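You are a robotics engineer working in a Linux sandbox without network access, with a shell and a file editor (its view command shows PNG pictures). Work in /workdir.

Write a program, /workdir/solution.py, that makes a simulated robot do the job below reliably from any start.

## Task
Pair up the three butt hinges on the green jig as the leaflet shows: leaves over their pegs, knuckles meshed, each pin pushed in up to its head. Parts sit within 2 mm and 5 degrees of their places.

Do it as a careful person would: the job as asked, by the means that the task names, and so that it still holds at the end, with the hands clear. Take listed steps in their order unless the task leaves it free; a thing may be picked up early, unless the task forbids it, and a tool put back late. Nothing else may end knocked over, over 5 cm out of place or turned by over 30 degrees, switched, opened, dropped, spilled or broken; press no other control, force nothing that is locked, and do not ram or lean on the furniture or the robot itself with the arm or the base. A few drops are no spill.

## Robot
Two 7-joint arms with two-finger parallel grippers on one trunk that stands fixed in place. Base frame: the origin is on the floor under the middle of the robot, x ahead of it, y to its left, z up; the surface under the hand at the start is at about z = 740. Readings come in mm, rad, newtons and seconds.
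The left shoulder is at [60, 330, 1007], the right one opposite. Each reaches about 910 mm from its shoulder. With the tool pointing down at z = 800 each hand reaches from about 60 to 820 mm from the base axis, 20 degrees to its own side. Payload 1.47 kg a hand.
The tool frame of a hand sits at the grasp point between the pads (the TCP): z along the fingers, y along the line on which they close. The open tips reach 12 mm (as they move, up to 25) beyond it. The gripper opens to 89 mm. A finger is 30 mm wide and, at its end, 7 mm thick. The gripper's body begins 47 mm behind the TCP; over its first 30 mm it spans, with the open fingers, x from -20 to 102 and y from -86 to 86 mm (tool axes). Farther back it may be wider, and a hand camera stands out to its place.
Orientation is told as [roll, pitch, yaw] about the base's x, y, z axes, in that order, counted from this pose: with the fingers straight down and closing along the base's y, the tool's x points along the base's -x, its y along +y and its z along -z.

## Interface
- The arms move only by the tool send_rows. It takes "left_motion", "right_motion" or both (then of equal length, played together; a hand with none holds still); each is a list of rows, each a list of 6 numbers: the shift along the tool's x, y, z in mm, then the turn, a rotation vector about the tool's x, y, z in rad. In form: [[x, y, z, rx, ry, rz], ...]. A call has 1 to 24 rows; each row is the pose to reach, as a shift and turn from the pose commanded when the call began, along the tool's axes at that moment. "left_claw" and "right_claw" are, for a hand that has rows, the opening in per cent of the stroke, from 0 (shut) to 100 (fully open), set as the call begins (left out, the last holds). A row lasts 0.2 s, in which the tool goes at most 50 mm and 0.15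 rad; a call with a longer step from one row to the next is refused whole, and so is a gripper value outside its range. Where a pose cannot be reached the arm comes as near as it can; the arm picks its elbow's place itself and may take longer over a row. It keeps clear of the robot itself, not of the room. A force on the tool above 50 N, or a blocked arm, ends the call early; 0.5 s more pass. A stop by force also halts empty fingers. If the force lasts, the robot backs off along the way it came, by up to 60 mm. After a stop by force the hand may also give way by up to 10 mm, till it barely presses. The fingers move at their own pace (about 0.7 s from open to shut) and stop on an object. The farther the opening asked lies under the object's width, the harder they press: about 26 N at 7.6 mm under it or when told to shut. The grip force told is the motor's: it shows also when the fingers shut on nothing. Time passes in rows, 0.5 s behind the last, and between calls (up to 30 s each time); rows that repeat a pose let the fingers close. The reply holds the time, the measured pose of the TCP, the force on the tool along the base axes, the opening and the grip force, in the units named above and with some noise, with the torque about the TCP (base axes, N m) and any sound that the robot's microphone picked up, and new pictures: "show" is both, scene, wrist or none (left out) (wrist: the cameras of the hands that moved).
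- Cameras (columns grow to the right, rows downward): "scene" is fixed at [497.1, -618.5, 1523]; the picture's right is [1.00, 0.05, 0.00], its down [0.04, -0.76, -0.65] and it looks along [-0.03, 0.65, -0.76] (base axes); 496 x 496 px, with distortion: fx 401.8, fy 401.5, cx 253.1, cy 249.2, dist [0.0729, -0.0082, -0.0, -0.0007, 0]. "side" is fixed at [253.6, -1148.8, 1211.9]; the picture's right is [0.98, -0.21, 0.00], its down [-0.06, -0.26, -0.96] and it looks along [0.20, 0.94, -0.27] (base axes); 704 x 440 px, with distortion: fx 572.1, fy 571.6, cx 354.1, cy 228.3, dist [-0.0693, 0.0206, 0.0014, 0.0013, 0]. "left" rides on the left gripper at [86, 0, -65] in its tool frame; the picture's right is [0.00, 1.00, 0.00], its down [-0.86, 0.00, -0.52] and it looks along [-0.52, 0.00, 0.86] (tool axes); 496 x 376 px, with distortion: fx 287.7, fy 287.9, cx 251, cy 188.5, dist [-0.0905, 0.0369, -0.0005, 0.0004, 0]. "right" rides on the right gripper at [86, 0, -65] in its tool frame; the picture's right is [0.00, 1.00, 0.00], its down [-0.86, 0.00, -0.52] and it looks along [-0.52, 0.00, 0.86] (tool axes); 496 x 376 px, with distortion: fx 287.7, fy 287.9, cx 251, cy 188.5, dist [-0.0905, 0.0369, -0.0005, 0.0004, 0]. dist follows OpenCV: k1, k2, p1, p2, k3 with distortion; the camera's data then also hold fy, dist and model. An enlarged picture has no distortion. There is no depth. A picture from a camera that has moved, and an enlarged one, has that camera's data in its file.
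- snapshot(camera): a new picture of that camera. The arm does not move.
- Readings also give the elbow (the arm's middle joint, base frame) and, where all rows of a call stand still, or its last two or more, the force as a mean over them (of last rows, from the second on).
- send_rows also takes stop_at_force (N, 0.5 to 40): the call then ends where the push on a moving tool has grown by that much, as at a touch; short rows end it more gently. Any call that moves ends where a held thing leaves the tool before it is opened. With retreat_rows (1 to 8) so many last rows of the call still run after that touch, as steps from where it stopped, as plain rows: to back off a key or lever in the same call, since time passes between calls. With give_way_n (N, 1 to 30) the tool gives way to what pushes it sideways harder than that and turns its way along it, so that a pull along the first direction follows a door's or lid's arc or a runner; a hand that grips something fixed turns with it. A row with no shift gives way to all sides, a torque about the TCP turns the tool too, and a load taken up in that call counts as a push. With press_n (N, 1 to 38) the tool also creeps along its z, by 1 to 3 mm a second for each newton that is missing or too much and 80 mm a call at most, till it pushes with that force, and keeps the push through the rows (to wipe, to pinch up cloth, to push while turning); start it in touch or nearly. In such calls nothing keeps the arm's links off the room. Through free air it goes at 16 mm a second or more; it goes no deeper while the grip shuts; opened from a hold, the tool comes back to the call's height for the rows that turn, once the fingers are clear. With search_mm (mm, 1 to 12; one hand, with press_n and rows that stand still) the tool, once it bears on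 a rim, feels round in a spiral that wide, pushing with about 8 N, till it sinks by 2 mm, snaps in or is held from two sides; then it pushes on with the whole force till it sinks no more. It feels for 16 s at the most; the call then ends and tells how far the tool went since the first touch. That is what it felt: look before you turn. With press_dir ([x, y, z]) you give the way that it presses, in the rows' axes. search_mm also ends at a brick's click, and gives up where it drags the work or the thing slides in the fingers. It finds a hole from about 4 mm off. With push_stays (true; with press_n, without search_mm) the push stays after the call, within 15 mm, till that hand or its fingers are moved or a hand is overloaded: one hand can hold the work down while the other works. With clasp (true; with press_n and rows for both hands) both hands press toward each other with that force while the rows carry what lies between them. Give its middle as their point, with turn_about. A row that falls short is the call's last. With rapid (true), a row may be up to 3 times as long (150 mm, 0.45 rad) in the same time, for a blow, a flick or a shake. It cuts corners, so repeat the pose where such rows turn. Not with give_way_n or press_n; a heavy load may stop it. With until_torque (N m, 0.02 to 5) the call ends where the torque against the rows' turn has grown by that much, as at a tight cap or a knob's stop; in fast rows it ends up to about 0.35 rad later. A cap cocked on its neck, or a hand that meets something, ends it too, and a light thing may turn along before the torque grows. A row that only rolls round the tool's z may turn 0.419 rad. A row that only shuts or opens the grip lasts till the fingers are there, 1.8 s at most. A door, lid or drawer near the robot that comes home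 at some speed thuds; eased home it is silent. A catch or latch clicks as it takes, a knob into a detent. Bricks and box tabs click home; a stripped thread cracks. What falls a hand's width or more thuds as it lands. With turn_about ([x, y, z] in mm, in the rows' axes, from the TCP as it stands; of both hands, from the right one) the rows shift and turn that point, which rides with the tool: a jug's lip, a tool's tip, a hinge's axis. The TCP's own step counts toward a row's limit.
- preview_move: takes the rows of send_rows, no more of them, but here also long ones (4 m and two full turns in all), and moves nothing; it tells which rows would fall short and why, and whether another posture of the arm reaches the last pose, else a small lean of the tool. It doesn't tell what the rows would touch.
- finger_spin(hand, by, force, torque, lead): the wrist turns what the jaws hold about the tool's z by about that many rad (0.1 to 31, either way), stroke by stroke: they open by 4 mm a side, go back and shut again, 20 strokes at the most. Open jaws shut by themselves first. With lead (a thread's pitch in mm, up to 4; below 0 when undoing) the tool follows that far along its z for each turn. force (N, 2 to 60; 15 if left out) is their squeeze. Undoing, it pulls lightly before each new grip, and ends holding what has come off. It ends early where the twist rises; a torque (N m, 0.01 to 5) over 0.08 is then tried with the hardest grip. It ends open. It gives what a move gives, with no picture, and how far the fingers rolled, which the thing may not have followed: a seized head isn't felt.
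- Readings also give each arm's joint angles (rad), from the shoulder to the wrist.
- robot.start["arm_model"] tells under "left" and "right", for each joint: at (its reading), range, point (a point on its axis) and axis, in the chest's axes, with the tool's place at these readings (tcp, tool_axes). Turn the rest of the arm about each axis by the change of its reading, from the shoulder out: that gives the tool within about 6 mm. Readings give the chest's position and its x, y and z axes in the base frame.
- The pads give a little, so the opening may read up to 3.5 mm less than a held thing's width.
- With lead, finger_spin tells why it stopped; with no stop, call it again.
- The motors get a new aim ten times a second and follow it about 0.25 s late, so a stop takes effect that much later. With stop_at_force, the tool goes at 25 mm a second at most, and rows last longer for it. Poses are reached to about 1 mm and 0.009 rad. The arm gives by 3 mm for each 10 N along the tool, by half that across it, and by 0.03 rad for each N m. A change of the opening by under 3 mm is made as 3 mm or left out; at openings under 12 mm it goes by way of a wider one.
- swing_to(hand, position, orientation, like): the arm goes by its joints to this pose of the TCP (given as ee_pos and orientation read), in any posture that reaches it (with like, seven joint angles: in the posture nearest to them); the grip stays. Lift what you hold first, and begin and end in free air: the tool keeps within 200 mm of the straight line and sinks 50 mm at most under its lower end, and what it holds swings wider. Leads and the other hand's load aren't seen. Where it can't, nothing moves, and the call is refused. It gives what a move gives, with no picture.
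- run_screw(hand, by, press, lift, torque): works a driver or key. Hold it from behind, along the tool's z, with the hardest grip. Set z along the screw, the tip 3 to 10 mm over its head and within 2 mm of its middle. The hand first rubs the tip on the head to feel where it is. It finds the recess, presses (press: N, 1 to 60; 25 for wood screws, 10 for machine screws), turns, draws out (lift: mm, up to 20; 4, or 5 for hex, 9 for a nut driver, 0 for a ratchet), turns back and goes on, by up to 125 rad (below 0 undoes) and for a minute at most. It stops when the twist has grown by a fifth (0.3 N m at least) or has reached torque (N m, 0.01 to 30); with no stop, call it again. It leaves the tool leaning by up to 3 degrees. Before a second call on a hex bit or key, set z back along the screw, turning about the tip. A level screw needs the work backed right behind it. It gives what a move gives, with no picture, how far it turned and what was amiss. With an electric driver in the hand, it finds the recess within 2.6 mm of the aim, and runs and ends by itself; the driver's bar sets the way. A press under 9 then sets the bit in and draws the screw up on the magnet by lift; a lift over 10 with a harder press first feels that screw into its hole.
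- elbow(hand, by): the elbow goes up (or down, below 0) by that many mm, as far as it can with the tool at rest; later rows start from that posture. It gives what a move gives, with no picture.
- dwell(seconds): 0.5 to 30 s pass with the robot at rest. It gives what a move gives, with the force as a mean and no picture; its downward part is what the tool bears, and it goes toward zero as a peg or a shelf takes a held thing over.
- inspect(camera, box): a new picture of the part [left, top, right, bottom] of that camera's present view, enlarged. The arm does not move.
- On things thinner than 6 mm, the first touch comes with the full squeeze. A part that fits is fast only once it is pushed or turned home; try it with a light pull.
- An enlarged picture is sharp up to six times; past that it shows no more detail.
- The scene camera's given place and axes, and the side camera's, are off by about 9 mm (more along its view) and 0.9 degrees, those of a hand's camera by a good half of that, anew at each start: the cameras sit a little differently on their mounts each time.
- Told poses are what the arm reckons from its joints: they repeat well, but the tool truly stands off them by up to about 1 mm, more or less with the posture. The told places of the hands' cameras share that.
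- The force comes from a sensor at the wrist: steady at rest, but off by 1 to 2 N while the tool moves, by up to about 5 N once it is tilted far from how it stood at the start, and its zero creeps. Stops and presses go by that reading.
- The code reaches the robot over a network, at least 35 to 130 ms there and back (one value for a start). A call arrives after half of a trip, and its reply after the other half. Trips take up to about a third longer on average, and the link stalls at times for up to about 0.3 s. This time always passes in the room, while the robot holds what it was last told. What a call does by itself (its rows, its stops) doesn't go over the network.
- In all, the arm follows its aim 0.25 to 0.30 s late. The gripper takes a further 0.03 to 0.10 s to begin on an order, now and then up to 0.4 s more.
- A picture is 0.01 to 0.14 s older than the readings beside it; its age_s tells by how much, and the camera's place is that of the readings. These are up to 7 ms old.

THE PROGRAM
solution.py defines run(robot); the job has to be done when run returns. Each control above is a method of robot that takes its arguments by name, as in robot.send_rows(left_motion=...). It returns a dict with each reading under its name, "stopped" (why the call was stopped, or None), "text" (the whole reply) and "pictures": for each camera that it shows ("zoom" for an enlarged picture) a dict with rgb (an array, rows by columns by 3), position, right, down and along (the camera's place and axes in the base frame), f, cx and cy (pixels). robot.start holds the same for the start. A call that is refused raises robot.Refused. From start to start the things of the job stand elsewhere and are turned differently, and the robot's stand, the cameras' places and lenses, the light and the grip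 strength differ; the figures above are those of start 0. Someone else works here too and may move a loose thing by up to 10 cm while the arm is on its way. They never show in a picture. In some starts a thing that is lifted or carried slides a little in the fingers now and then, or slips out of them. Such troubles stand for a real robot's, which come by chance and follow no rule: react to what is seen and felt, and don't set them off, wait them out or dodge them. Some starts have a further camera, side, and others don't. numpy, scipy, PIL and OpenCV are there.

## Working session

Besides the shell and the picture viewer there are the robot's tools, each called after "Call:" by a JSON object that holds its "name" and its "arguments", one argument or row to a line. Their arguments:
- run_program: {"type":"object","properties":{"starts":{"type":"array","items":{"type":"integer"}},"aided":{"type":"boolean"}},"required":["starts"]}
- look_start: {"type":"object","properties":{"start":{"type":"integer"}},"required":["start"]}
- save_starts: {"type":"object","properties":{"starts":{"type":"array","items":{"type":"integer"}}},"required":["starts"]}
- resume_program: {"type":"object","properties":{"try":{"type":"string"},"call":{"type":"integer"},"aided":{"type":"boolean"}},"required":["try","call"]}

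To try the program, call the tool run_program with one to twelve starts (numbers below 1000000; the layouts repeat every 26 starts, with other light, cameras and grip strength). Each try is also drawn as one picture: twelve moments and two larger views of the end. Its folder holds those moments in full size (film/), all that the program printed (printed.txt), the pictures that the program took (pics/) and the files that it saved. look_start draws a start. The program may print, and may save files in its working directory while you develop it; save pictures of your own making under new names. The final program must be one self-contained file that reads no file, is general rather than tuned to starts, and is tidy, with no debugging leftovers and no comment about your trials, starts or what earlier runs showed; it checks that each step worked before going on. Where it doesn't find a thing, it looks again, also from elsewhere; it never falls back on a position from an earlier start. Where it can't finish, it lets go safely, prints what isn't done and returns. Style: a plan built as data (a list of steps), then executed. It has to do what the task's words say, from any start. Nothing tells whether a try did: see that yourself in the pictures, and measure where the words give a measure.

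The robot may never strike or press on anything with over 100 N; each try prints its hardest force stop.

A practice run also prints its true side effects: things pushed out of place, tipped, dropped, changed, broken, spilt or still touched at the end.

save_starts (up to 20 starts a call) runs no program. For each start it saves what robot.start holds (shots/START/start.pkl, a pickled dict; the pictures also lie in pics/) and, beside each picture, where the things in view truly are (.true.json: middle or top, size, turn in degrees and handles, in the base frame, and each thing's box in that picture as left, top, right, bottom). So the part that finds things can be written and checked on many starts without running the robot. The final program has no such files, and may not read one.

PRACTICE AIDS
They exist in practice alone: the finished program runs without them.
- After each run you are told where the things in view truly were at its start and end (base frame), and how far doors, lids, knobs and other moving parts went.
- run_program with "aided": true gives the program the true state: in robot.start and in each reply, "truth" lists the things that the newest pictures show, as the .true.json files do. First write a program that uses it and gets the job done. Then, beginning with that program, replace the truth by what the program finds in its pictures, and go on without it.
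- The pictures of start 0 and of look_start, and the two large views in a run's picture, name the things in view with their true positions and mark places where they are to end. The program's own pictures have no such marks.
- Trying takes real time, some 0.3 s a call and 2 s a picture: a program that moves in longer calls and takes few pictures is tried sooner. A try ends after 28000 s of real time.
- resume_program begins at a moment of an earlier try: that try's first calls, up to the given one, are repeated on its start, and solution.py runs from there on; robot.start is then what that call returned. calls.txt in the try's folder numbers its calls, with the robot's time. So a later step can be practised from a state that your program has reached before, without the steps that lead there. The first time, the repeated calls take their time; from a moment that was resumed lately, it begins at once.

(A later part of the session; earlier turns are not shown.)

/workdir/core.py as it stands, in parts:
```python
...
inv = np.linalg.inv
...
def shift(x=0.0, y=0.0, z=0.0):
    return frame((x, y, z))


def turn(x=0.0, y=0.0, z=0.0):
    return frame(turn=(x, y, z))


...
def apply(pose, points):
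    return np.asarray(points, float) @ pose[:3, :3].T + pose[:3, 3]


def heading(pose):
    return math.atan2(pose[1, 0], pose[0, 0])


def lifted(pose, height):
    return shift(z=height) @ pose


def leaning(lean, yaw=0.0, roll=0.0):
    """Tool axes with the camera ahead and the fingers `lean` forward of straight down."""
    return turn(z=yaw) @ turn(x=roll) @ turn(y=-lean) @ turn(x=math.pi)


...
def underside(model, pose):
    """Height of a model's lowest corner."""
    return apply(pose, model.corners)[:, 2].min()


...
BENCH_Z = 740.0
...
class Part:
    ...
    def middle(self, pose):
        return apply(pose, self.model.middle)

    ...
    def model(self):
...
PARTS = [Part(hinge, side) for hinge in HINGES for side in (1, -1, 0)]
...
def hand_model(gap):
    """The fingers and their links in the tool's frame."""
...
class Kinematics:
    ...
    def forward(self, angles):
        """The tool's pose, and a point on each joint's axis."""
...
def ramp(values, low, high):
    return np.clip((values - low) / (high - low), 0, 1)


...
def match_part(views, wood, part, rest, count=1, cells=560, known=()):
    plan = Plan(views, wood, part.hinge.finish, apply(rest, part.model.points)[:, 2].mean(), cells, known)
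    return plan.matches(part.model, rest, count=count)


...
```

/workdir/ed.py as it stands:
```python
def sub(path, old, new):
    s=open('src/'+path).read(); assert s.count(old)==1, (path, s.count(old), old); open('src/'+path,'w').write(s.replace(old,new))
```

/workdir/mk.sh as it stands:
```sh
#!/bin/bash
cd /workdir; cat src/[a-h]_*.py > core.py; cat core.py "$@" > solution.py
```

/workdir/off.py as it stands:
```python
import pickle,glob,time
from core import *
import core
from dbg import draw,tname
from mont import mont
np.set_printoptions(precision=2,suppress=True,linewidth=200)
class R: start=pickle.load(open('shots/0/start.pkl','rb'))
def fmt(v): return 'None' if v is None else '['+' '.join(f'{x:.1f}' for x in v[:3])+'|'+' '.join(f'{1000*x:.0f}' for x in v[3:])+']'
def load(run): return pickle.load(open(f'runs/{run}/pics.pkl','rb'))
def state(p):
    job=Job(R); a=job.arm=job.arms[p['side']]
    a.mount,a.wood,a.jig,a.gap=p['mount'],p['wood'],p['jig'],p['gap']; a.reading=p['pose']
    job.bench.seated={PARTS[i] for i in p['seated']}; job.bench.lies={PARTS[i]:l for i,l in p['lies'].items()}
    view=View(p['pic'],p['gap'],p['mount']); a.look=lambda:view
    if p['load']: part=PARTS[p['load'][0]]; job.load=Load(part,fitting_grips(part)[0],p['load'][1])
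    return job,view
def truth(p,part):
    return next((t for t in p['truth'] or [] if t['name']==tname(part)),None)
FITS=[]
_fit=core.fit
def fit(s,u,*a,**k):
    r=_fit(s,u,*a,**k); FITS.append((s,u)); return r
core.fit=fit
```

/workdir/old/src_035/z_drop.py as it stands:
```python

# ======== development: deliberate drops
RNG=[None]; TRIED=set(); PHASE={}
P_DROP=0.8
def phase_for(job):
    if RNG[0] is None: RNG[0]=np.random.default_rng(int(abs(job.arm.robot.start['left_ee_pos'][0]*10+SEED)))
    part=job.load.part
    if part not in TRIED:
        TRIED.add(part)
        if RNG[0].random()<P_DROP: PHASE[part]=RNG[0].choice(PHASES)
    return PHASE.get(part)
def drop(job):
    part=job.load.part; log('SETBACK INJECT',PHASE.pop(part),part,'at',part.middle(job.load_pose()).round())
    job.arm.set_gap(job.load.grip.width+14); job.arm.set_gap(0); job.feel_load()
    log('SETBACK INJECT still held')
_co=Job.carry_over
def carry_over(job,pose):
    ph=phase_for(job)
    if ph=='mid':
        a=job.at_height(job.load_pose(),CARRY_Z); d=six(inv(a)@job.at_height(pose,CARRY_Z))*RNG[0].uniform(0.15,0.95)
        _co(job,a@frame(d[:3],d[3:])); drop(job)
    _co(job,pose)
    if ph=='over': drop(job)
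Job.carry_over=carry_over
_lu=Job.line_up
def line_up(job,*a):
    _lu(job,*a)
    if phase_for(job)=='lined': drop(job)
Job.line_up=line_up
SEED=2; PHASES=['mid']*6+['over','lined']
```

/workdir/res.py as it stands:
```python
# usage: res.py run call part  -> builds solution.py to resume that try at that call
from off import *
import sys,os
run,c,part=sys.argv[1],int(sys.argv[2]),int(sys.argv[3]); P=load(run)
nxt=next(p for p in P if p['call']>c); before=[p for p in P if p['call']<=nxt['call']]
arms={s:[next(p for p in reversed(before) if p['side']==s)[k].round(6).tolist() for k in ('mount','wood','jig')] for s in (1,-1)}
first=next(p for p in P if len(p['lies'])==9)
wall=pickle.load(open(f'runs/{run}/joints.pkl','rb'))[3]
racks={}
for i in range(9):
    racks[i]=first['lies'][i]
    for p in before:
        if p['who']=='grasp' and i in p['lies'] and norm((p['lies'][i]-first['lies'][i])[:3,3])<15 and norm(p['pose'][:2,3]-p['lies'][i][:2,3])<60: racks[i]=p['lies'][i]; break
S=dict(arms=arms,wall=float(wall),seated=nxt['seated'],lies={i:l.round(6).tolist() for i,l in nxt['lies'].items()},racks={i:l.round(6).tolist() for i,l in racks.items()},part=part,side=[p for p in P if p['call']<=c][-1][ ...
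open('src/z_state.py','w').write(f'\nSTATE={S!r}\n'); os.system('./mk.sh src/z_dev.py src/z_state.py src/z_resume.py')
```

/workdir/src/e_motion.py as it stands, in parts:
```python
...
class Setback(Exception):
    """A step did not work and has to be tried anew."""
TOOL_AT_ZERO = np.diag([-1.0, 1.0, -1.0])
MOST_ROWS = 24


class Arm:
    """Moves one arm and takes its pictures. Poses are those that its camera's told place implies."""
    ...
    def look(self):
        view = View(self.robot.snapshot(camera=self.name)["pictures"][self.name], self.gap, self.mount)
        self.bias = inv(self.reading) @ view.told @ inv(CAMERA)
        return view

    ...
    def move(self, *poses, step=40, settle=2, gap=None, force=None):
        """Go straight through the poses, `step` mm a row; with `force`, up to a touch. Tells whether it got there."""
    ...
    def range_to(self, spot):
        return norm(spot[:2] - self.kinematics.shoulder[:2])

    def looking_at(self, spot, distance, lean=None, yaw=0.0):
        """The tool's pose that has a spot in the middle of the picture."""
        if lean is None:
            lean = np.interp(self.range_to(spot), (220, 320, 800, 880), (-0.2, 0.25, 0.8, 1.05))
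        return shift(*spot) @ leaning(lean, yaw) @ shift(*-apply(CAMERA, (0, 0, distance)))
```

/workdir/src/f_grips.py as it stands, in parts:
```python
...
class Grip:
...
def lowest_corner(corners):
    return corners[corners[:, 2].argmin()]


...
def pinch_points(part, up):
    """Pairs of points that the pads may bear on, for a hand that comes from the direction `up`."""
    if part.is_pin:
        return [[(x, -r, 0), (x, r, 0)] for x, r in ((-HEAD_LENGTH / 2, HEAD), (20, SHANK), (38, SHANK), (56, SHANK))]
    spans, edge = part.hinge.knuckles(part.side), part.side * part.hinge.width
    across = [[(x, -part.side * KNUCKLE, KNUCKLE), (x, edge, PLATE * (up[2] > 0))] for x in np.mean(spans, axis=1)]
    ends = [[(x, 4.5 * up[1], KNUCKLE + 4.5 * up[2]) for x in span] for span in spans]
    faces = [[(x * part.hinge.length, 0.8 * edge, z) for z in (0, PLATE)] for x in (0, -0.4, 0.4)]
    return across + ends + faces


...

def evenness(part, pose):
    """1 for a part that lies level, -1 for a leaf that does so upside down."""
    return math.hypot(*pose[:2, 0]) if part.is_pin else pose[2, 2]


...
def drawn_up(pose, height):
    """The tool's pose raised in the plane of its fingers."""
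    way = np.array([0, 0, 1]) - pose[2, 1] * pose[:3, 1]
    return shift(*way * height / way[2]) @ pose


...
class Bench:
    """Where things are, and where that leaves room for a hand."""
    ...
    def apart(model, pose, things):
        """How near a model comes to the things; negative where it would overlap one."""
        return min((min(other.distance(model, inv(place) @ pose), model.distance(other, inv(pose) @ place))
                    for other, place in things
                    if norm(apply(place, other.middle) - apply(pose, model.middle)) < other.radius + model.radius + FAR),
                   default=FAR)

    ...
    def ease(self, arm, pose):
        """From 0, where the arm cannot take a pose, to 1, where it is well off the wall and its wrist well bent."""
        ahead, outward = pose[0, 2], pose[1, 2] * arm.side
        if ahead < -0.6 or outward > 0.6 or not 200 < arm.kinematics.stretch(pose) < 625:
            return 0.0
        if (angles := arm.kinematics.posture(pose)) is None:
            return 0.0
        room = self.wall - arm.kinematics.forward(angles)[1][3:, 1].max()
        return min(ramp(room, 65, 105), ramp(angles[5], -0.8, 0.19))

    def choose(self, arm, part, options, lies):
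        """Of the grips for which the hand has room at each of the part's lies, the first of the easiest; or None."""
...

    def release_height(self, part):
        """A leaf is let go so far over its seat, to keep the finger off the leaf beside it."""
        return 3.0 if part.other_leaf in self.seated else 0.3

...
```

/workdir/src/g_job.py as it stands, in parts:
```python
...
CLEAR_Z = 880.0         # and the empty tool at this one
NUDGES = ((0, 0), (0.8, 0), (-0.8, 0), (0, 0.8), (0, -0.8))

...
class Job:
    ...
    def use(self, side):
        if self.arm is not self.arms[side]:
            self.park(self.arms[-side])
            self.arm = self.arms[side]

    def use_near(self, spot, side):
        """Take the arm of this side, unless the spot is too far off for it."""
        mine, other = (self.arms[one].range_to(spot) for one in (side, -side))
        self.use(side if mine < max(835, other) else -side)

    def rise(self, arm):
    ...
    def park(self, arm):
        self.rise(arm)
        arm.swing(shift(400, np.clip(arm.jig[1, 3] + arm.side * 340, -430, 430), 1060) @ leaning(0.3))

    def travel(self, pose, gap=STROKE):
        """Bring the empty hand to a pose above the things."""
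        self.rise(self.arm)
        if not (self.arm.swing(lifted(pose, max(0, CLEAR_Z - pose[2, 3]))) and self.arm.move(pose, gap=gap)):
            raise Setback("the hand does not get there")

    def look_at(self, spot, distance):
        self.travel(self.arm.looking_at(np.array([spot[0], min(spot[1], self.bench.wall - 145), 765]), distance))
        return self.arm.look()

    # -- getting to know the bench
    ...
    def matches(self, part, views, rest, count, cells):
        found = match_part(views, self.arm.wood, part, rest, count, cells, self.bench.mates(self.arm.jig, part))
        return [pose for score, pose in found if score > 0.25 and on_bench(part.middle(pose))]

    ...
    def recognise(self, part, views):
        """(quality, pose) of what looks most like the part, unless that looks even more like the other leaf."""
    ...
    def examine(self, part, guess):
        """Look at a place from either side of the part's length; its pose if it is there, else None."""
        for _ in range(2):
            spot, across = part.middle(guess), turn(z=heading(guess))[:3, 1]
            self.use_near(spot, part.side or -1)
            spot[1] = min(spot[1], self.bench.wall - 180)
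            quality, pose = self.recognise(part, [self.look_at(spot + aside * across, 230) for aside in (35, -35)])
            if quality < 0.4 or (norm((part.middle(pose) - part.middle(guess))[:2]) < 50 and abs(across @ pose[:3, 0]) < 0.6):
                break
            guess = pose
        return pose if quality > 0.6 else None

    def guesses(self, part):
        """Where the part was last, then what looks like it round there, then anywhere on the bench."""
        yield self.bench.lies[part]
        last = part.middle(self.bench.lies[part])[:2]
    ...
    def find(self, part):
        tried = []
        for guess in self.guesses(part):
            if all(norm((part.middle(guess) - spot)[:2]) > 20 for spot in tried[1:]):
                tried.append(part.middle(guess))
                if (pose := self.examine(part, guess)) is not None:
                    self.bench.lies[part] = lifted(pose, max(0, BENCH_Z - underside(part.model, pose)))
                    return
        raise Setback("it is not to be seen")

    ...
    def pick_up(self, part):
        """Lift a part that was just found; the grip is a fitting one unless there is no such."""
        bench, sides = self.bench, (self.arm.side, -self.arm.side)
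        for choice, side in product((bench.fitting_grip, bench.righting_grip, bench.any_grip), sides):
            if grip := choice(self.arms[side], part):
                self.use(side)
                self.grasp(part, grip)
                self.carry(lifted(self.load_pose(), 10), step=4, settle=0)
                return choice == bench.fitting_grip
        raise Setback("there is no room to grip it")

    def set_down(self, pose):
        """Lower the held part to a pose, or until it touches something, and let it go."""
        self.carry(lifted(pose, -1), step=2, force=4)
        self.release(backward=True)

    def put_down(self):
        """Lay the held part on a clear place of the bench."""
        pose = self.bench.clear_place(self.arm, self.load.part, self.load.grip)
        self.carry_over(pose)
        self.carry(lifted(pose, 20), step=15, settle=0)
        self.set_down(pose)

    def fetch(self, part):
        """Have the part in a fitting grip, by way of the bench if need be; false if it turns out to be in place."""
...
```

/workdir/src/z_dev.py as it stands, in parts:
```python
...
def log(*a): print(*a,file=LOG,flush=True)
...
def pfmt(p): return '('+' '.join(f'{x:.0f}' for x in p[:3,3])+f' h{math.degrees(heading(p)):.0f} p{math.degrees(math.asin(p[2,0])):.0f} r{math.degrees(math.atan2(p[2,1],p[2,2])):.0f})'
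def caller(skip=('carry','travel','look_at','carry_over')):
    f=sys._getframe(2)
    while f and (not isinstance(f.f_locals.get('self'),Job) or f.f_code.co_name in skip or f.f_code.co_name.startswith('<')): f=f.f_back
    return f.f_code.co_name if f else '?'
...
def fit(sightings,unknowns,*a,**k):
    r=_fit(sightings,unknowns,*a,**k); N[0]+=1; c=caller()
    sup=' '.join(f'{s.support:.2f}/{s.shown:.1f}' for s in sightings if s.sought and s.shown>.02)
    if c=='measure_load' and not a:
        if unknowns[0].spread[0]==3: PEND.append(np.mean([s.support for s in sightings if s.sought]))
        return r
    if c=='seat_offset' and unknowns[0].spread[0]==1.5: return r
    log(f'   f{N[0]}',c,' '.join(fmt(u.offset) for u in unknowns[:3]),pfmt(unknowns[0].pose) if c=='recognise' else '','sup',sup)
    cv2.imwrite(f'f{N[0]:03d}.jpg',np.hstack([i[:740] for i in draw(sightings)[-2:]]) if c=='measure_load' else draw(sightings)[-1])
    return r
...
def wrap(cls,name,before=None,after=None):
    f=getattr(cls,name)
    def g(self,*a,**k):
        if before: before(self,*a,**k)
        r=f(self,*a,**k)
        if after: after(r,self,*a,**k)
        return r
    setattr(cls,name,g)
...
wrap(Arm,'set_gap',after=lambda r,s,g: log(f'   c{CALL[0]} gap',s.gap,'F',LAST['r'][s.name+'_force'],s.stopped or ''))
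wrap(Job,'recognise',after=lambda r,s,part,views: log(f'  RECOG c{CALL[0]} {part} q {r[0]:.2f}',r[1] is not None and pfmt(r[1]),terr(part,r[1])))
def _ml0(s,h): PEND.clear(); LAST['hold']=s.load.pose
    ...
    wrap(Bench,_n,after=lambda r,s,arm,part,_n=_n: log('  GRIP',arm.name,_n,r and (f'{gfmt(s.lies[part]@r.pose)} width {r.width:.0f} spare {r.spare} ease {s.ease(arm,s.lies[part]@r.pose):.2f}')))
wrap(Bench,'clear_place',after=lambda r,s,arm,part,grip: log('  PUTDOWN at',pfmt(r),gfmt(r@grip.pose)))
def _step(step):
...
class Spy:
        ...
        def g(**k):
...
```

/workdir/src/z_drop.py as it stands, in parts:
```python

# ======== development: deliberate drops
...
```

```bash
cd /workdir; cat > e2.py <<'EOF'
from ed import sub
sub('g_job.py',"""        \"\"\"Take the arm of this side, unless the spot is too far off for it.\"\"\"
        mine, other = (self.arms[one].range_to(spot) for one in (side, -side))
        self.use(side if mine < max(835, other) else -side)
""","""        \"\"\"Take the arm of this side, unless the spot is too far off for it or too near the other arm.\"\"\"
        mine, other = self.arms[side], self.arms[-side]
        near = mine.range_to(spot) < max(835, other.range_to(spot)) and mine.across(spot[1]) < MOST_ACROSS
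        self.use(side if near else -side)
""")
sub('e_motion.py',"""    def looking_at(self, spot,""","""    def across(self, y):
        \"\"\"How far a y lies beyond the middle of the jig, toward the other arm.\"\"\"
        return self.side * (self.jig[1, 3] - y)

    def looking_at(self, spot,""")
sub('e_motion.py',"""MOST_ROWS = 24
""","""MOST_ROWS = 24
PARKED = 340.0          # the idle hand waits so far to its side of the jig
MOST_ACROSS = 150.0     # and the working one comes no farther over to that side
""")
sub('g_job.py',"arm.side * 340, -430, 430)","arm.side * PARKED, -430, 430)")
sub('f_grips.py',"""        \"\"\"From 0, where the arm cannot take a pose, to 1, where it is well off the wall and its wrist well bent.\"\"\"
""","""        \"\"\"0 where the arm cannot take a pose; 1 where it is well off the wall and the other arm, its wrist bent.\"\"\"
""")
sub('f_grips.py',"""        room = self.wall - arm.kinematics.forward(angles)[1][3:, 1].max()
        return min(ramp(room, 65, 105), ramp(angles[5], -0.8, 0.19))
""","""        ys = np.r_[arm.kinematics.forward(angles)[1][3:, 1], pose[1, 3]]
        return min(ramp(self.wall - ys[:-1].max(), 65, 105), ramp(MOST_ACROSS - arm.across(ys).max(), -60, 0),
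                   ramp(angles[5], -0.8, 0.19))
""")
sub('g_job.py',"""    def look_at(self, spot, distance):
        self.travel(self.arm.looking_at(np.array([spot[0], min(spot[1], self.bench.wall - 145), 765]), distance))
        return self.arm.look()
""","""    def viewpoint(self, spot, distance, slant=(0, 0)):
        \"\"\"The tool's pose for a picture of a spot, tipped about the spot's x and y by `slant`.\"\"\"
        spot = np.array([spot[0], min(spot[1], self.bench.wall - 145), 765])
        return shift(*spot) @ turn(*slant) @ shift(*-spot) @ self.arm.looking_at(spot, distance)

    def look_at(self, spot, distance, slant=(0, 0)):
        self.travel(self.viewpoint(spot, distance, slant))
        return self.arm.look()
""")
sub('g_job.py',"""        \"\"\"Look at a place from either side of the part's length; its pose if it is there, else None.\"\"\"
""","""        \"\"\"Look at a place from either side of the part's length; its pose if it is there, else None.

        Unless it plainly lies as it came, slanted looks follow, which tell a leaf's faces apart.
        \"\"\"
""")
sub('g_job.py',"""            quality, pose = self.recognise(part, [self.look_at(spot + aside * across, 230) for aside in (35, -35)])
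""","""            views = [self.look_at(spot + aside * across, 230) for aside in (35, -35)]
            quality, pose = self.recognise(part, views)
""")
sub('g_job.py',"""            guess = pose
        return pose if""","""            guess = pose
        if quality >= 0.4 and (quality < 0.72 or part in self.bench.handled):
            spot = part.middle(pose)
            slants = [slant for slant in SLANTS if self.bench.ease(self.arm, self.viewpoint(spot, 230, slant)) > 0.5]
            quality, pose = self.recognise(part, views + [self.look_at(spot, 230, slant) for slant in slants[:2]])
        return pose if""")
sub('g_job.py',"""NUDGES = (""","""SLANTS = ((0.5, 0), (-0.5, 0), (0, -0.45), (0, 0.45))
NUDGES = (""")
sub('g_job.py',"match_part(views, self.arm.wood, part, rest, count, cells, self","match_part(views[:2], self.arm.wood, part, rest, count, cells, self")
# the search goes on past places that the hand does not get to
sub('g_job.py',"""            self.use_near(spot, part.side or -1)
            yield from self.matches(part, [self.look_at(spot, 330)], lifted(part.flat, 14), 3, 560)
""","""            self.use_near(spot, part.side or -1)
            with suppress(Setback):
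                yield from self.matches(part, [self.look_at(spot, 330)], lifted(part.flat, 14), 3, 560)
""")
sub('g_job.py',"""                if (pose := self.examine(part, guess)) is not None:
                    self.bench.lies[part] = lifted(pose, max(0, BENCH_Z - underside(part.model, pose)))
                    return
""","""                with suppress(Setback):
                    if (pose := self.examine(part, guess)) is not None:
                        self.bench.lies[part] = lifted(pose, max(0, BENCH_Z - underside(part.model, pose)))
                        return
""")
# pushing a part out of a tight place
sub('f_grips.py',"""def evenness(part, pose):""","""def touches(part, lie, way):
    \"\"\"Not grips but places for the shut fingers behind a part that is to be pushed along a level way.\"\"\"
    points, hand = apply(lie, part.model.points), hand_model(0)
    rear = points[points @ way < (points @ way).min() + 3]
    for back, lean, point in product((7, 20, 35), (0.15, 0.45), rear[rear[:, 2].argsort()[::3]]):
        x, _, z = lowest_corner(apply(leaning(lean), hand.corners))
        pose = shift(*point - back * way - (x, 0, z + 3.5)) @ leaning(lean)
        if Bench.apart(hand, pose, [(part.model, lie)]) > 2:
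            yield Grip(inv(lie) @ pose, 0, 0)


def evenness(part, pose):""")
sub('f_grips.py',"""    def release_height(self, part):""","""    def way_out(self, arm, part):
        \"\"\"The tool's poses at the start and end of a push that moves the part along or across its length, or None.\"\"\"
        lie, obstacles = self.lies[part], self.obstacles(arm.jig, part)
        ways = [turn(z=heading(lie) + quarter * math.pi / 2)[:3, 0] for quarter in range(4)]
        for way in sorted(ways, key=itemgetter(0))[:3]:
            lies = [shift(*way * length) @ lie for length in (0, 55, 18, 36)]
            if min(self.apart(part.model, pose, obstacles) for pose in lies) > -3.5:
                if touch := self.choose(arm, part, touches(part, lie, way), lies):
                    return lies[0] @ touch.pose, lies[1] @ touch.pose
        return None

    def release_height(self, part):""")
sub('g_job.py',"""        \"\"\"Lift a part that was just found; the grip is a fitting one unless there is no such.\"\"\"
""","""        \"\"\"Lift a part that was just found, or else push it clear. Tells whether it is held in a fitting grip.\"\"\"
""")
sub('g_job.py',"""                return choice == bench.fitting_grip
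        raise Setback("there is no room to grip it")
""","""                return choice == bench.fitting_grip
        for side in sides:
            if push := bench.way_out(self.arms[side], part):
                self.use(side)
                self.push_clear(part, *push)
                return False
        raise Setback("there is no room to grip it")

    def push_clear(self, part, start, end):
        self.travel(drawn_up(start, 45), 0)
        if not self.arm.move(start, step=4, force=5):
            self.bench.failed.append(start)
            raise Setback("the fingers met something")
        self.arm.move(end, step=4, force=8)
        self.bench.lies[part] = self.arm.pose @ inv(start) @ self.bench.lies[part]
""")
sub('z_dev.py',"wrap(Bench,'clear_place'","wrap(Bench,'way_out',after=lambda r,s,arm,part: log('  GRIP way_out',arm.name,r and (pfmt(r[0]),pfmt(r[1]))))\nwrap(Bench,'clear_place'")
sub('z_dev.py',"def caller(skip=('carry','travel','look_at','carry_over')):","def caller(skip=('carry','travel','look_at','carry_over','likeness')):")
sub('z_dev.py',"    if c=='seat_offset' and","    if c=='recognise' and np.mean([s.support for s in sightings if s.sought])<0.6: return r\n    if c=='seat_offset' and")
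sub('z_dev.py',"log(f'  RECOG c{CALL[0]} {part} q {r[0]:.2f}'","log(f'  RECOG c{CALL[0]} {part} q {r[0]:.2f} v{len(views)}'")
EOF
python e2.py; ./mk.sh; cat > t19.py <<'EOF'
from off import *
import sys
def pfmt(p): return '('+' '.join(f'{x:.0f}' for x in p[:3,3])+f' h{math.degrees(heading(p)):.0f} p{math.degrees(math.asin(p[2,0])):.0f} r{math.degrees(math.atan2(p[2,1],p[2,2])):.0f})'
D=pickle.load(open('ds.pkl','rb'))
for a in ('035_start12:3:243','035_start2:1:180','035_start4:3:196'):
    d=next(d for d in D if f"{d['run']}:{d['part']}:{d['call']}"==a); part=PARTS[d['part']]; job,v2=state(d['pics'][1]); _,v1=state(d['pics'][0])
    b=job.bench; b.handled={part}|b.seated; b.racks={p:l for p,l in b.lies.items() if p not in b.handled}; b.wall=job.arm.jig[1,3]+549
    q,b.lies[part]=job.recognise(part,[v1,v2]); print(a,round(q,2),pfmt(b.lies[part]))
    for arm in job.arms.values(): arm.jig=job.arm.jig
    for arm in job.arms.values():
        print(' slants',[round(float(b.ease(arm,job.viewpoint(part.middle(b.lies[part]),230,s))),1) for s in SLANTS])
        for f in (b.righting_grip,b.any_grip):
            t0=time.time(); g=f(arm,part); print(' ',arm.name,f.__name__,g and (pfmt(b.lies[part]@g.pose),round(g.width)),round(time.time()-t0,1))
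        t0=time.time(); r=b.way_out(arm,part); print('  way',r and (pfmt(r[0]),pfmt(r[1])),round(time.time()-t0,1))
EOF
python t19.py
```

```text
035_start12:3:243 0.9 (646 136 758 h-1 p0 r132)
 slants [1.0, 1.0, 1.0, 1.0]
  left righting_grip None 7.2
  left any_grip None 29.9
  way ('(706 111 805 h0 p9 r180)', '(651 111 805 h0 p9 r180)') 0.2
 slants [1.0, 0.0, 1.0, 0.0]
  right righting_grip None 7.1
  right any_grip None 30.1
  way None 2.7
035_start2:1:180 0.85 (665 19 788 h-4 p0 r104)
 slants [1.0, 0.4, 1.0, 1.0]
  left righting_grip ('(645 15 810 h-94 p-0 r-180)', 19) 0.1
  left any_grip ('(645 15 810 h86 p0 r180)', 19) 0.0
  way ('(737 17 803 h-0 p26 r180)', '(682 20 803 h-0 p26 r180)') 0.4
 slants [1.0, 1.0, 1.0, 1.0]
  right righting_grip ('(645 15 810 h-94 p-0 r-180)', 19) 0.0
  right any_grip ('(645 15 810 h86 p0 r180)', 19) 0.0
  way ('(737 17 803 h-0 p26 r180)', '(682 20 803 h-0 p26 r180)') 0.4
035_start4:3:196 0.83 (693 -1 784 h2 p0 r-120)
 slants [1.0, 0.4, 1.0, 1.0]
  left righting_grip ('(657 14 804 h92 p0 r180)', 17) 0.0
  left any_grip ('(657 14 804 h92 p0 r180)', 17) 0.0
  way ('(746 5 811 h-0 p26 r180)', '(691 3 811 h-0 p26 r180)') 0.8
 slants [1.0, 0.6, 1.0, 1.0]
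  right righting_grip ('(657 14 804 h92 p0 r180)', 17) 0.0
  right any_grip ('(657 14 804 h92 p0 r180)', 17) 0.0
  way ('(746 5 811 h-0 p26 r180)', '(691 3 811 h-0 p26 r180)') 0.8
```

```bash
cd /workdir; python res.py 035_start12 236 3; tail -3 solution.py | cut -c1-150
```

```text
    job.bench.handled=set(job.bench.seated)|{PARTS[STATE['part']]}
    job.arm=job.arms[STATE['side']]; job.arm.look()
PLAN=[_step(Step('resume',resumed))]+[s for s in PLAN if s.part is PARTS[STATE['part']] or s.part==PARTS[STATE['part']]]
```

Call:
{"name": "resume_program", "arguments": {
  "try": "035_start12",
  "call": 236,
  "aided": true
}}

```text
start 12: the program ran to its end; ended at 646 s after 101 calls; force stops 0; side effects: none; picture: runs/036_start12/film.png
truly, at the start (base frame, mm): steel three-knuckle leaf middle [582.0, 285.0, 768.0], turned 107.0 degrees; steel two-knuckle leaf middle [506.0, -105.0, 768.0], turned -92.0 degrees; steel button-head pin middle [636.0, -131.0, 765.0], turned -65.0 degrees; brass three-knuckle leaf middle [540.0, 423.0, 768.0], turned 107.0 degrees; brass two-knuckle leaf middle [504.0, -177.0, 768.0], turned -92.0 degrees; brass button-head pin middle [652.0, -179.0, 765.0], turned -65.0 degrees; black three-knuckle leaf middle [561.0, 354.0, 768.0], turned 107.0 degrees; black two-knuckle leaf middle [508.0, -33.0, 768.0], turned -92.0 degrees; black button-head pin middle [668.0, -227.0, 765.0], turned -65.0 degrees; parts board middle [561.0, 354.0, 751.0], turned -73.0 degrees; parts board middle [506.0, -105.0, 751.0], turned -92.0 degrees; pin cradle middle [650.0, -179.0, 752.0], turned -65.0 degrees; grooved roller middle [529.0, -450.0, 748.0], turned -90.0 degrees
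truly, at the end (base frame, mm): steel three-knuckle leaf middle [664.0, 204.0, 780.0], turned 90.0 degrees; steel two-knuckle leaf middle [664.0, 172.0, 780.0], turned -90.0 degrees; steel button-head pin middle [657.0, 188.0, 780.0], turned -90.0 degrees; brass three-knuckle leaf middle [658.0, 105.0, 780.0], turned 90.0 degrees; brass two-knuckle leaf middle [504.0, -177.0, 768.0], turned -92.0 degrees; brass button-head pin middle [652.0, -179.0, 765.0], turned -65.0 degrees; black three-knuckle leaf middle [561.0, 354.0, 768.0], turned 107.0 degrees; black two-knuckle leaf middle [508.0, -33.0, 768.0], turned -92.0 degrees; black button-head pin middle [668.0, -227.0, 765.0], turned -65.0 degrees; parts board middle [506.0, -105.0, 751.0], turned -92.0 degrees; parts board middle [561.0, 354.0, 751.0], turned -73.0 degrees; grooved roller middle [529.0, -450.0, 748.0], turned -90.0 degrees; pin cradle middle [650.0, -179.0, 752.0], turned -65.0 degrees; grooved roller middle [514.0, -525.0, 748.0], turned -90.0 degrees; grooved roller middle [599.0, -495.0, 748.0], turned -90.0 degrees
All three hinges are paired up.
```

```bash
cd /workdir; grep -v "^   f\|gap [0-9.]* F\|CROSS" runs/036_start12/dev.txt | cut -c1-170 | head -70
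```

```text
== resume call 0 t None
== lay the brass three-knuckle leaf over its pegs call 1 t None
  RECOG c8 brass three-knuckle leaf q 0.86 v2 (646 136 758 h-0 p0 r132) truth-est [ 0.2 -1.1  2.2] yaw -180 tilt 133
  RECOG c15 brass three-knuckle leaf q 0.82 v4 (646 136 759 h-0 p0 r132) truth-est [ 0.1 -1.3  1.6] yaw -180 tilt 133
  GRIP left fitting_grip None
  GRIP right fitting_grip None
  GRIP left righting_grip None
  GRIP right righting_grip None
  GRIP left any_grip None
  GRIP right any_grip None
  GRIP way_out left ('(706 112 803 h0 p9 r180)', '(651 112 803 h0 p9 r180)')
   c19 push_clear l [706.1 111.9 802.9] err [0.0 0.2 0.1|3 -0 -2] F [-0.4, -0.3, -0.3] gap 0.0  
   c20 push_clear l [704.1 112.5 804.9] err [53.0 0.3 2.1|3 11 -3] F [1.2, -0.4, 0.9] gap 0.0 stopped in row 3 (left hand): the force on the tool changed by as much as wa
  RECOG c27 brass three-knuckle leaf q 0.85 v2 (646 136 758 h-0 p-0 r132) truth-est [ 0.3 -1.2  2.2] yaw -180 tilt 133
  RECOG c34 brass three-knuckle leaf q 0.81 v4 (646 137 758 h-0 p0 r133) truth-est [ 0.3 -1.4  2.1] yaw -180 tilt 133
  GRIP left fitting_grip None
  GRIP right fitting_grip None
  GRIP left righting_grip None
  GRIP right righting_grip None
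  GRIP left any_grip None
  GRIP right any_grip None
  GRIP way_out left ('(706 111 805 h0 p9 r180)', '(651 111 805 h0 p9 r180)')
   c38 push_clear l [706.2 110.6 804.7] err [0.4 -0.3 0.0|4 2 1] F [-0.5, 0.2, -0.2] gap 0.0  
   TRUTH c39 brass three-knuckle leaf [646.0, 121.0, 767.0] -90.0 -> [642.0, 124.0, 766.0] -92.0 tilt 137
   c39 push_clear l [703.  110.2 806.6] err [52.2 -1.1 1.9|2 1 -1] F [-2.4, -0.9, 4.2] gap 0.0 stopped in row 3 (left hand): the force on the tool changed by as much as w
  RECOG c46 brass three-knuckle leaf q 0.90 v2 (642 139 759 h-2 p0 r137) truth-est [ 0.4 -0.6  1.8] yaw 180 tilt 137
  RECOG c53 brass three-knuckle leaf q 0.85 v4 (642 139 759 h-2 p-0 r136) truth-est [ 0.5 -0.5  1.7] yaw 180 tilt 137
  GRIP left fitting_grip None
  GRIP right fitting_grip None
  GRIP left righting_grip None
  GRIP right righting_grip None
  GRIP left any_grip yaw 3.11 lean -0.00 roll -0.46 width 3 spare 10 ease 1.00
   c59 grasp l [594.9 110.9 792.4] err [-0.2 0.1 -0.3|3 7 -1] F [-1.0, -0.9, 0.2] gap 12.5  
   TRUTH c60 brass three-knuckle leaf [642.0, 124.0, 766.0] -92.0 -> [644.0, 119.0, 769.0] -93.0 tilt 118
  PUTDOWN at (500 101 748 h0 p-0 r110) yaw 3.14 lean -0.00 roll -0.00
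   c65 set_down l [453.2  90.1 790.4] err [-0.4 0.6 0.2|6 2 -1] F [-0.7, -0.3, -1.2] gap 2.8  
   TRUTH c67 brass three-knuckle leaf [499.0, 88.0, 760.0] 90.0 -> [499.0, 107.0, 746.0] 91.0 tilt 0
  RECOG c74 brass three-knuckle leaf q 0.85 v2 (499 93 739 h1 p0 r0) truth-est [ 0.7 -1.   0.7] yaw -0 tilt 0
  RECOG c80 brass three-knuckle leaf q 0.80 v4 (499 93 740 h1 p0 r0) truth-est [ 0.6 -1.   0.3] yaw -0 tilt 0
  GRIP left fitting_grip yaw 0.02 lean 0.25 roll -0.04 width 41 spare 10 ease 1.00
   c85 grasp l [497.  108.9 766.5] err [0.4 -0.0 0.5|-3 -3 -4] F [-0.6, 0.2, -0.3] gap 51.7  
  HELD c90 [0.1 -0.1 -0.6|0 0 1] sups 75 45 46 truth-est [ 0.5 -0.3  1.1] yaw 0 tilt 0 
  HELD c92 [0.0 -0.0 -0.0|-3 -2 0] sups 76 45 47 truth-est [ 0.7 -0.3  1.1] yaw 0 tilt 0 
   c93 lower_leaf l [656.2 105.7 801.6] err [-0.5 -0.1 -0.4|3 2 2] F [-0.6, 0.5, -0.8] gap 41.2  
  SEAT c99 brass three-knuckle leaf [-0.3 0.1 -0.3|10 1 3] truth-est [0.2 0.2 0.7] yaw 0 tilt 0
END calls 101 t 646.2 cpu 270
FINAL 0.9 0.8 0.9 0.8 296.1 269.7 360.4 144.4 221.1
```

```bash
cd /workdir; python - <<'EOF'
from ed import sub
sub('f_grips.py',"for x in (0, -0.4, 0.4)]","for x in (0, -0.36, 0.36, -0.47, 0.47)]")
EOF
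python res.py 035_start2 173 1; cat > sv.sh <<'EOF'
#!/bin/bash
cd /workdir; grep -v "^   f\|gap [0-9.]* F\|CROSS\|GRIP.*None" runs/$1*/dev.txt | cut -c1-${W:-160} | head -${N:-60}
EOF
chmod +x sv.sh
```

```text
(no output)
```

Call:
{"name": "resume_program", "arguments": {
  "try": "035_start2",
  "call": 173,
  "aided": true
}}

```text
start 2: the program ran to its end; ended at 512 s after 70 calls; force stops 0; side effects: none; picture: runs/037_start2/film.png
truly, at the start (base frame, mm): steel three-knuckle leaf middle [535.0, 74.0, 768.0], turned 111.0 degrees; steel two-knuckle leaf middle [490.0, -315.0, 768.0], turned -124.0 degrees; steel button-head pin middle [692.0, -271.0, 765.0], turned -81.0 degrees; brass three-knuckle leaf middle [485.0, 208.0, 768.0], turned 111.0 degrees; brass two-knuckle leaf middle [450.0, -374.0, 768.0], turned -124.0 degrees; brass button-head pin middle [694.0, -321.0, 765.0], turned -81.0 degrees; black three-knuckle leaf middle [510.0, 141.0, 768.0], turned 111.0 degrees; black two-knuckle leaf middle [531.0, -255.0, 768.0], turned -124.0 degrees; black button-head pin middle [696.0, -372.0, 765.0], turned -81.0 degrees; parts board middle [510.0, 141.0, 751.0], turned -69.0 degrees; parts board middle [490.0, -315.0, 751.0], turned -124.0 degrees
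truly, at the end (base frame, mm): steel three-knuckle leaf middle [664.0, 104.0, 780.0], turned 90.0 degrees; steel two-knuckle leaf middle [664.0, 72.0, 780.0], turned -90.0 degrees; steel button-head pin middle [692.0, -271.0, 765.0], turned -81.0 degrees; brass three-knuckle leaf middle [485.0, 208.0, 768.0], turned 111.0 degrees; brass two-knuckle leaf middle [450.0, -374.0, 768.0], turned -124.0 degrees; brass button-head pin middle [694.0, -321.0, 765.0], turned -81.0 degrees; black three-knuckle leaf middle [510.0, 141.0, 768.0], turned 111.0 degrees; black two-knuckle leaf middle [531.0, -255.0, 768.0], turned -124.0 degrees; black button-head pin middle [696.0, -372.0, 765.0], turned -81.0 degrees; parts board middle [490.0, -315.0, 751.0], turned -124.0 degrees; parts board middle [510.0, 141.0, 751.0], turned -69.0 degrees; grooved roller middle [529.0, -550.0, 748.0], turned -90.0 degrees; pin cradle middle [692.0, -321.0, 752.0], turned -81.0 degrees; grooved roller middle [514.0, -625.0, 748.0], turned -90.0 degrees; grooved roller middle [599.0, -595.0, 748.0], turned -90.0 degrees
All three hinges are paired up.
```

```bash
cd /workdir; ./sv.sh 037; python res.py 035_start4 189 3
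```

```text
== resume call 0 t None
== lay the steel two-knuckle leaf over its pegs call 1 t None
  RECOG c8 steel two-knuckle leaf q 0.84 v2 (665 19 788 h-4 p0 r104) truth-est [0.2 0.8 0.2] yaw 180 tilt 104
  RECOG c14 steel two-knuckle leaf q 0.72 v2 (665 19 787 h-4 p0 r102) truth-est [0.  1.2 0.8] yaw 180 tilt 104
  RECOG c21 steel two-knuckle leaf q 0.77 v4 (665 19 788 h-4 p-0 r104) truth-est [ 0.2  0.8 -0.1] yaw 180 tilt 104
  GRIP right righting_grip yaw -1.64 lean 0.00 roll -0.00 width 19 spare 10 ease 1.00
   c27 grasp r [644.5  15.6 809.4] err [-0.2 0.1 0.7|2 -0 2] F [0.8, 0.6, -0.5] gap 28.8  
  PUTDOWN at (426 9 763 h57 p-0 r38) yaw -0.57 lean 1.15 roll -0.00
   c34 set_down r [400.    1.1 777.4] err [-0.3 -0.4 0.7|1 3 2] F [3.4, 1.7, 3.2] gap 19.2  
  RECOG c43 steel two-knuckle leaf q 0.88 v2 (420 11 740 h57 p-0 r-0) truth-est [ 0.4  0.4 -0.4] yaw 1 tilt 0
  RECOG c49 steel two-knuckle leaf q 0.90 v4 (420 11 740 h57 p-0 r-0) truth-est [ 0.4  0.4 -0.3] yaw 1 tilt 0
  GRIP right fitting_grip yaw 1.00 lean 0.25 roll 0.04 width 44 spare 10 ease 1.00
   c54 grasp r [429.7  -4.8 766.6] err [0.4 0.4 0.0|-3 1 0] F [0.5, 0.3, 1.1] gap 54.5 stopped in row 10 (right hand): the force on the tool changed by as much 
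  HELD c59 [0.5 0.1 -1.0|1 -6 13] sups 85 57 53 truth-est [ 0.6  0.1 -0.1] yaw 0 tilt 0 
  HELD c61 [-0.0 0.0 -0.1|0 2 -1] sups 84 54 57 truth-est [ 1.3 -0.2  0.5] yaw 0 tilt 0 
   c62 lower_leaf r [654.7  70.7 804.7] err [0.1 0.3 -0.4|-4 -5 1] F [1.1, 0.4, -0.5] gap 44.0  
  SEAT c68 steel three-knuckle leaf [0.1 0.0 -0.5|11 -8 5] truth-est [-0.5  1.4  0.6] yaw 0 tilt 0
  SEAT c68 steel two-knuckle leaf [-0.2 0.1 -0.7|-9 -2 -0] truth-est [-0.4  1.4  0.5] yaw 0 tilt 0
END calls 70 t 511.5 cpu 47
FINAL 1.6 1.5 359.6 268.5 405.8 313.0 276.8 179.9 268.1
```

Call:
{"name": "resume_program", "arguments": {
  "try": "035_start4",
  "call": 189,
  "aided": true
}}

```text
start 4: the program ran to its end; ended at 437 s after 64 calls; force stops 0; side effects: none; picture: runs/038_start4/film.png
truly, at the start (base frame, mm): steel three-knuckle leaf middle [518.0, 31.0, 768.0], turned 100.0 degrees; steel two-knuckle leaf middle [453.0, -242.0, 768.0], turned -96.0 degrees; steel button-head pin middle [672.0, -284.0, 765.0], turned -64.0 degrees; brass three-knuckle leaf middle [493.0, 173.0, 768.0], turned 100.0 degrees; brass two-knuckle leaf middle [446.0, -313.0, 768.0], turned -96.0 degrees; brass button-head pin middle [688.0, -332.0, 765.0], turned -64.0 degrees; black three-knuckle leaf middle [505.0, 102.0, 768.0], turned 100.0 degrees; black two-knuckle leaf middle [460.0, -170.0, 768.0], turned -96.0 degrees; black button-head pin middle [705.0, -379.0, 765.0], turned -64.0 degrees; parts board middle [453.0, -242.0, 751.0], turned -96.0 degrees; parts board middle [505.0, 102.0, 751.0], turned -80.0 degrees; pin cradle middle [686.0, -332.0, 752.0], turned -64.0 degrees; grooved roller middle [579.0, -600.0, 748.0], turned -90.0 degrees
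truly, at the end (base frame, mm): steel three-knuckle leaf middle [714.0, 54.0, 780.0], turned 90.0 degrees; steel two-knuckle leaf middle [714.0, 22.0, 780.0], turned -90.0 degrees; steel button-head pin middle [707.0, 38.0, 780.0], turned -90.0 degrees; brass three-knuckle leaf middle [708.0, -46.0, 780.0], turned 90.0 degrees; brass two-knuckle leaf middle [446.0, -313.0, 768.0], turned -96.0 degrees; brass button-head pin middle [688.0, -332.0, 765.0], turned -64.0 degrees; black three-knuckle leaf middle [505.0, 102.0, 768.0], turned 100.0 degrees; black two-knuckle leaf middle [460.0, -170.0, 768.0], turned -96.0 degrees; black button-head pin middle [705.0, -379.0, 765.0], turned -64.0 degrees; parts board middle [453.0, -242.0, 751.0], turned -96.0 degrees; parts board middle [505.0, 102.0, 751.0], turned -80.0 degrees; grooved roller middle [579.0, -600.0, 748.0], turned -90.0 degrees; pin cradle middle [686.0, -332.0, 752.0], turned -64.0 degrees; grooved roller middle [564.0, -675.0, 748.0], turned -90.0 degrees
All three hinges are paired up.
```

```bash
cd /workdir; ./sv.sh 038
```

```text
== resume call 0 t None
== lay the brass three-knuckle leaf over its pegs call 1 t None
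  RECOG c8 brass three-knuckle leaf q 0.87 v2 (693 -1 785 h3 p-0 r-119) truth-est [0.1 1.1 0.8] yaw 179 tilt 120
  RECOG c15 brass three-knuckle leaf q 0.81 v4 (693 -1 785 h2 p-0 r-120) truth-est [0.3 0.9 0.7] yaw 180 tilt 120
  GRIP left righting_grip yaw 1.61 lean -0.00 roll 0.00 width 17 spare 10 ease 1.00
   c21 grasp l [657.1  13.1 804.8] err [0.7 -0.1 0.0|1 -3 -1] F [0.0, 0.1, 0.3] gap 26.8  
  PUTDOWN at (399 -37 768 h-57 p0 r-54) yaw 0.57 lean 1.15 roll -0.00
   c28 set_down l [369.9 -14.5 790.4] err [-0.1 -0.2 0.3|3 4 -0] F [-0.4, -0.8, -1.0] gap 17.2  
  RECOG c37 brass three-knuckle leaf q 0.89 v2 (391 -44 739 h-57 p0 r-0) truth-est [-0.1  0.6  1.3] yaw -0 tilt 0
  RECOG c43 brass three-knuckle leaf q 0.89 v4 (391 -44 739 h-57 p-0 r-0) truth-est [-0.1  0.5  1.5] yaw -0 tilt 0
  GRIP left fitting_grip yaw -0.99 lean 0.25 roll -0.04 width 41 spare 10 ease 1.00
   c48 grasp l [403.4 -34.1 766. ] err [0.3 0.3 0.3|1 2 2] F [-0.1, -0.2, 0.3] gap 51.5  
  HELD c53 [0.2 0.4 -1.1|3 -2 -7] sups 81 54 55 truth-est [1.  1.7 1.6] yaw -0 tilt 0 
  HELD c55 [0.1 0.0 0.0|1 0 -0] sups 80 56 53 truth-est [0.2 1.  1.1] yaw 0 tilt 1 
   c56 lower_leaf l [705.8 -45.8 801.8] err [-0.0 -0.4 -0.3|3 3 -6] F [0.2, -0.5, -1.1] gap 41.2  
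  SEAT c62 brass three-knuckle leaf [0.3 -0.3 -0.9|0 -7 10] truth-est [-0.2 -0.   0.7] yaw 0 tilt 0
END calls 64 t 437.0 cpu 39
FINAL 1.0 1.0 1.0 0.8 354.3 272.2 316.5 242.3 221.2
```

```bash
cd /workdir; cp -r src old/src_038; sed -i 's/^SEED=2/SEED=3/' src/z_drop.py; ./mk.sh src/z_dev.py src/z_drop.py
```

```text
(no output)
```

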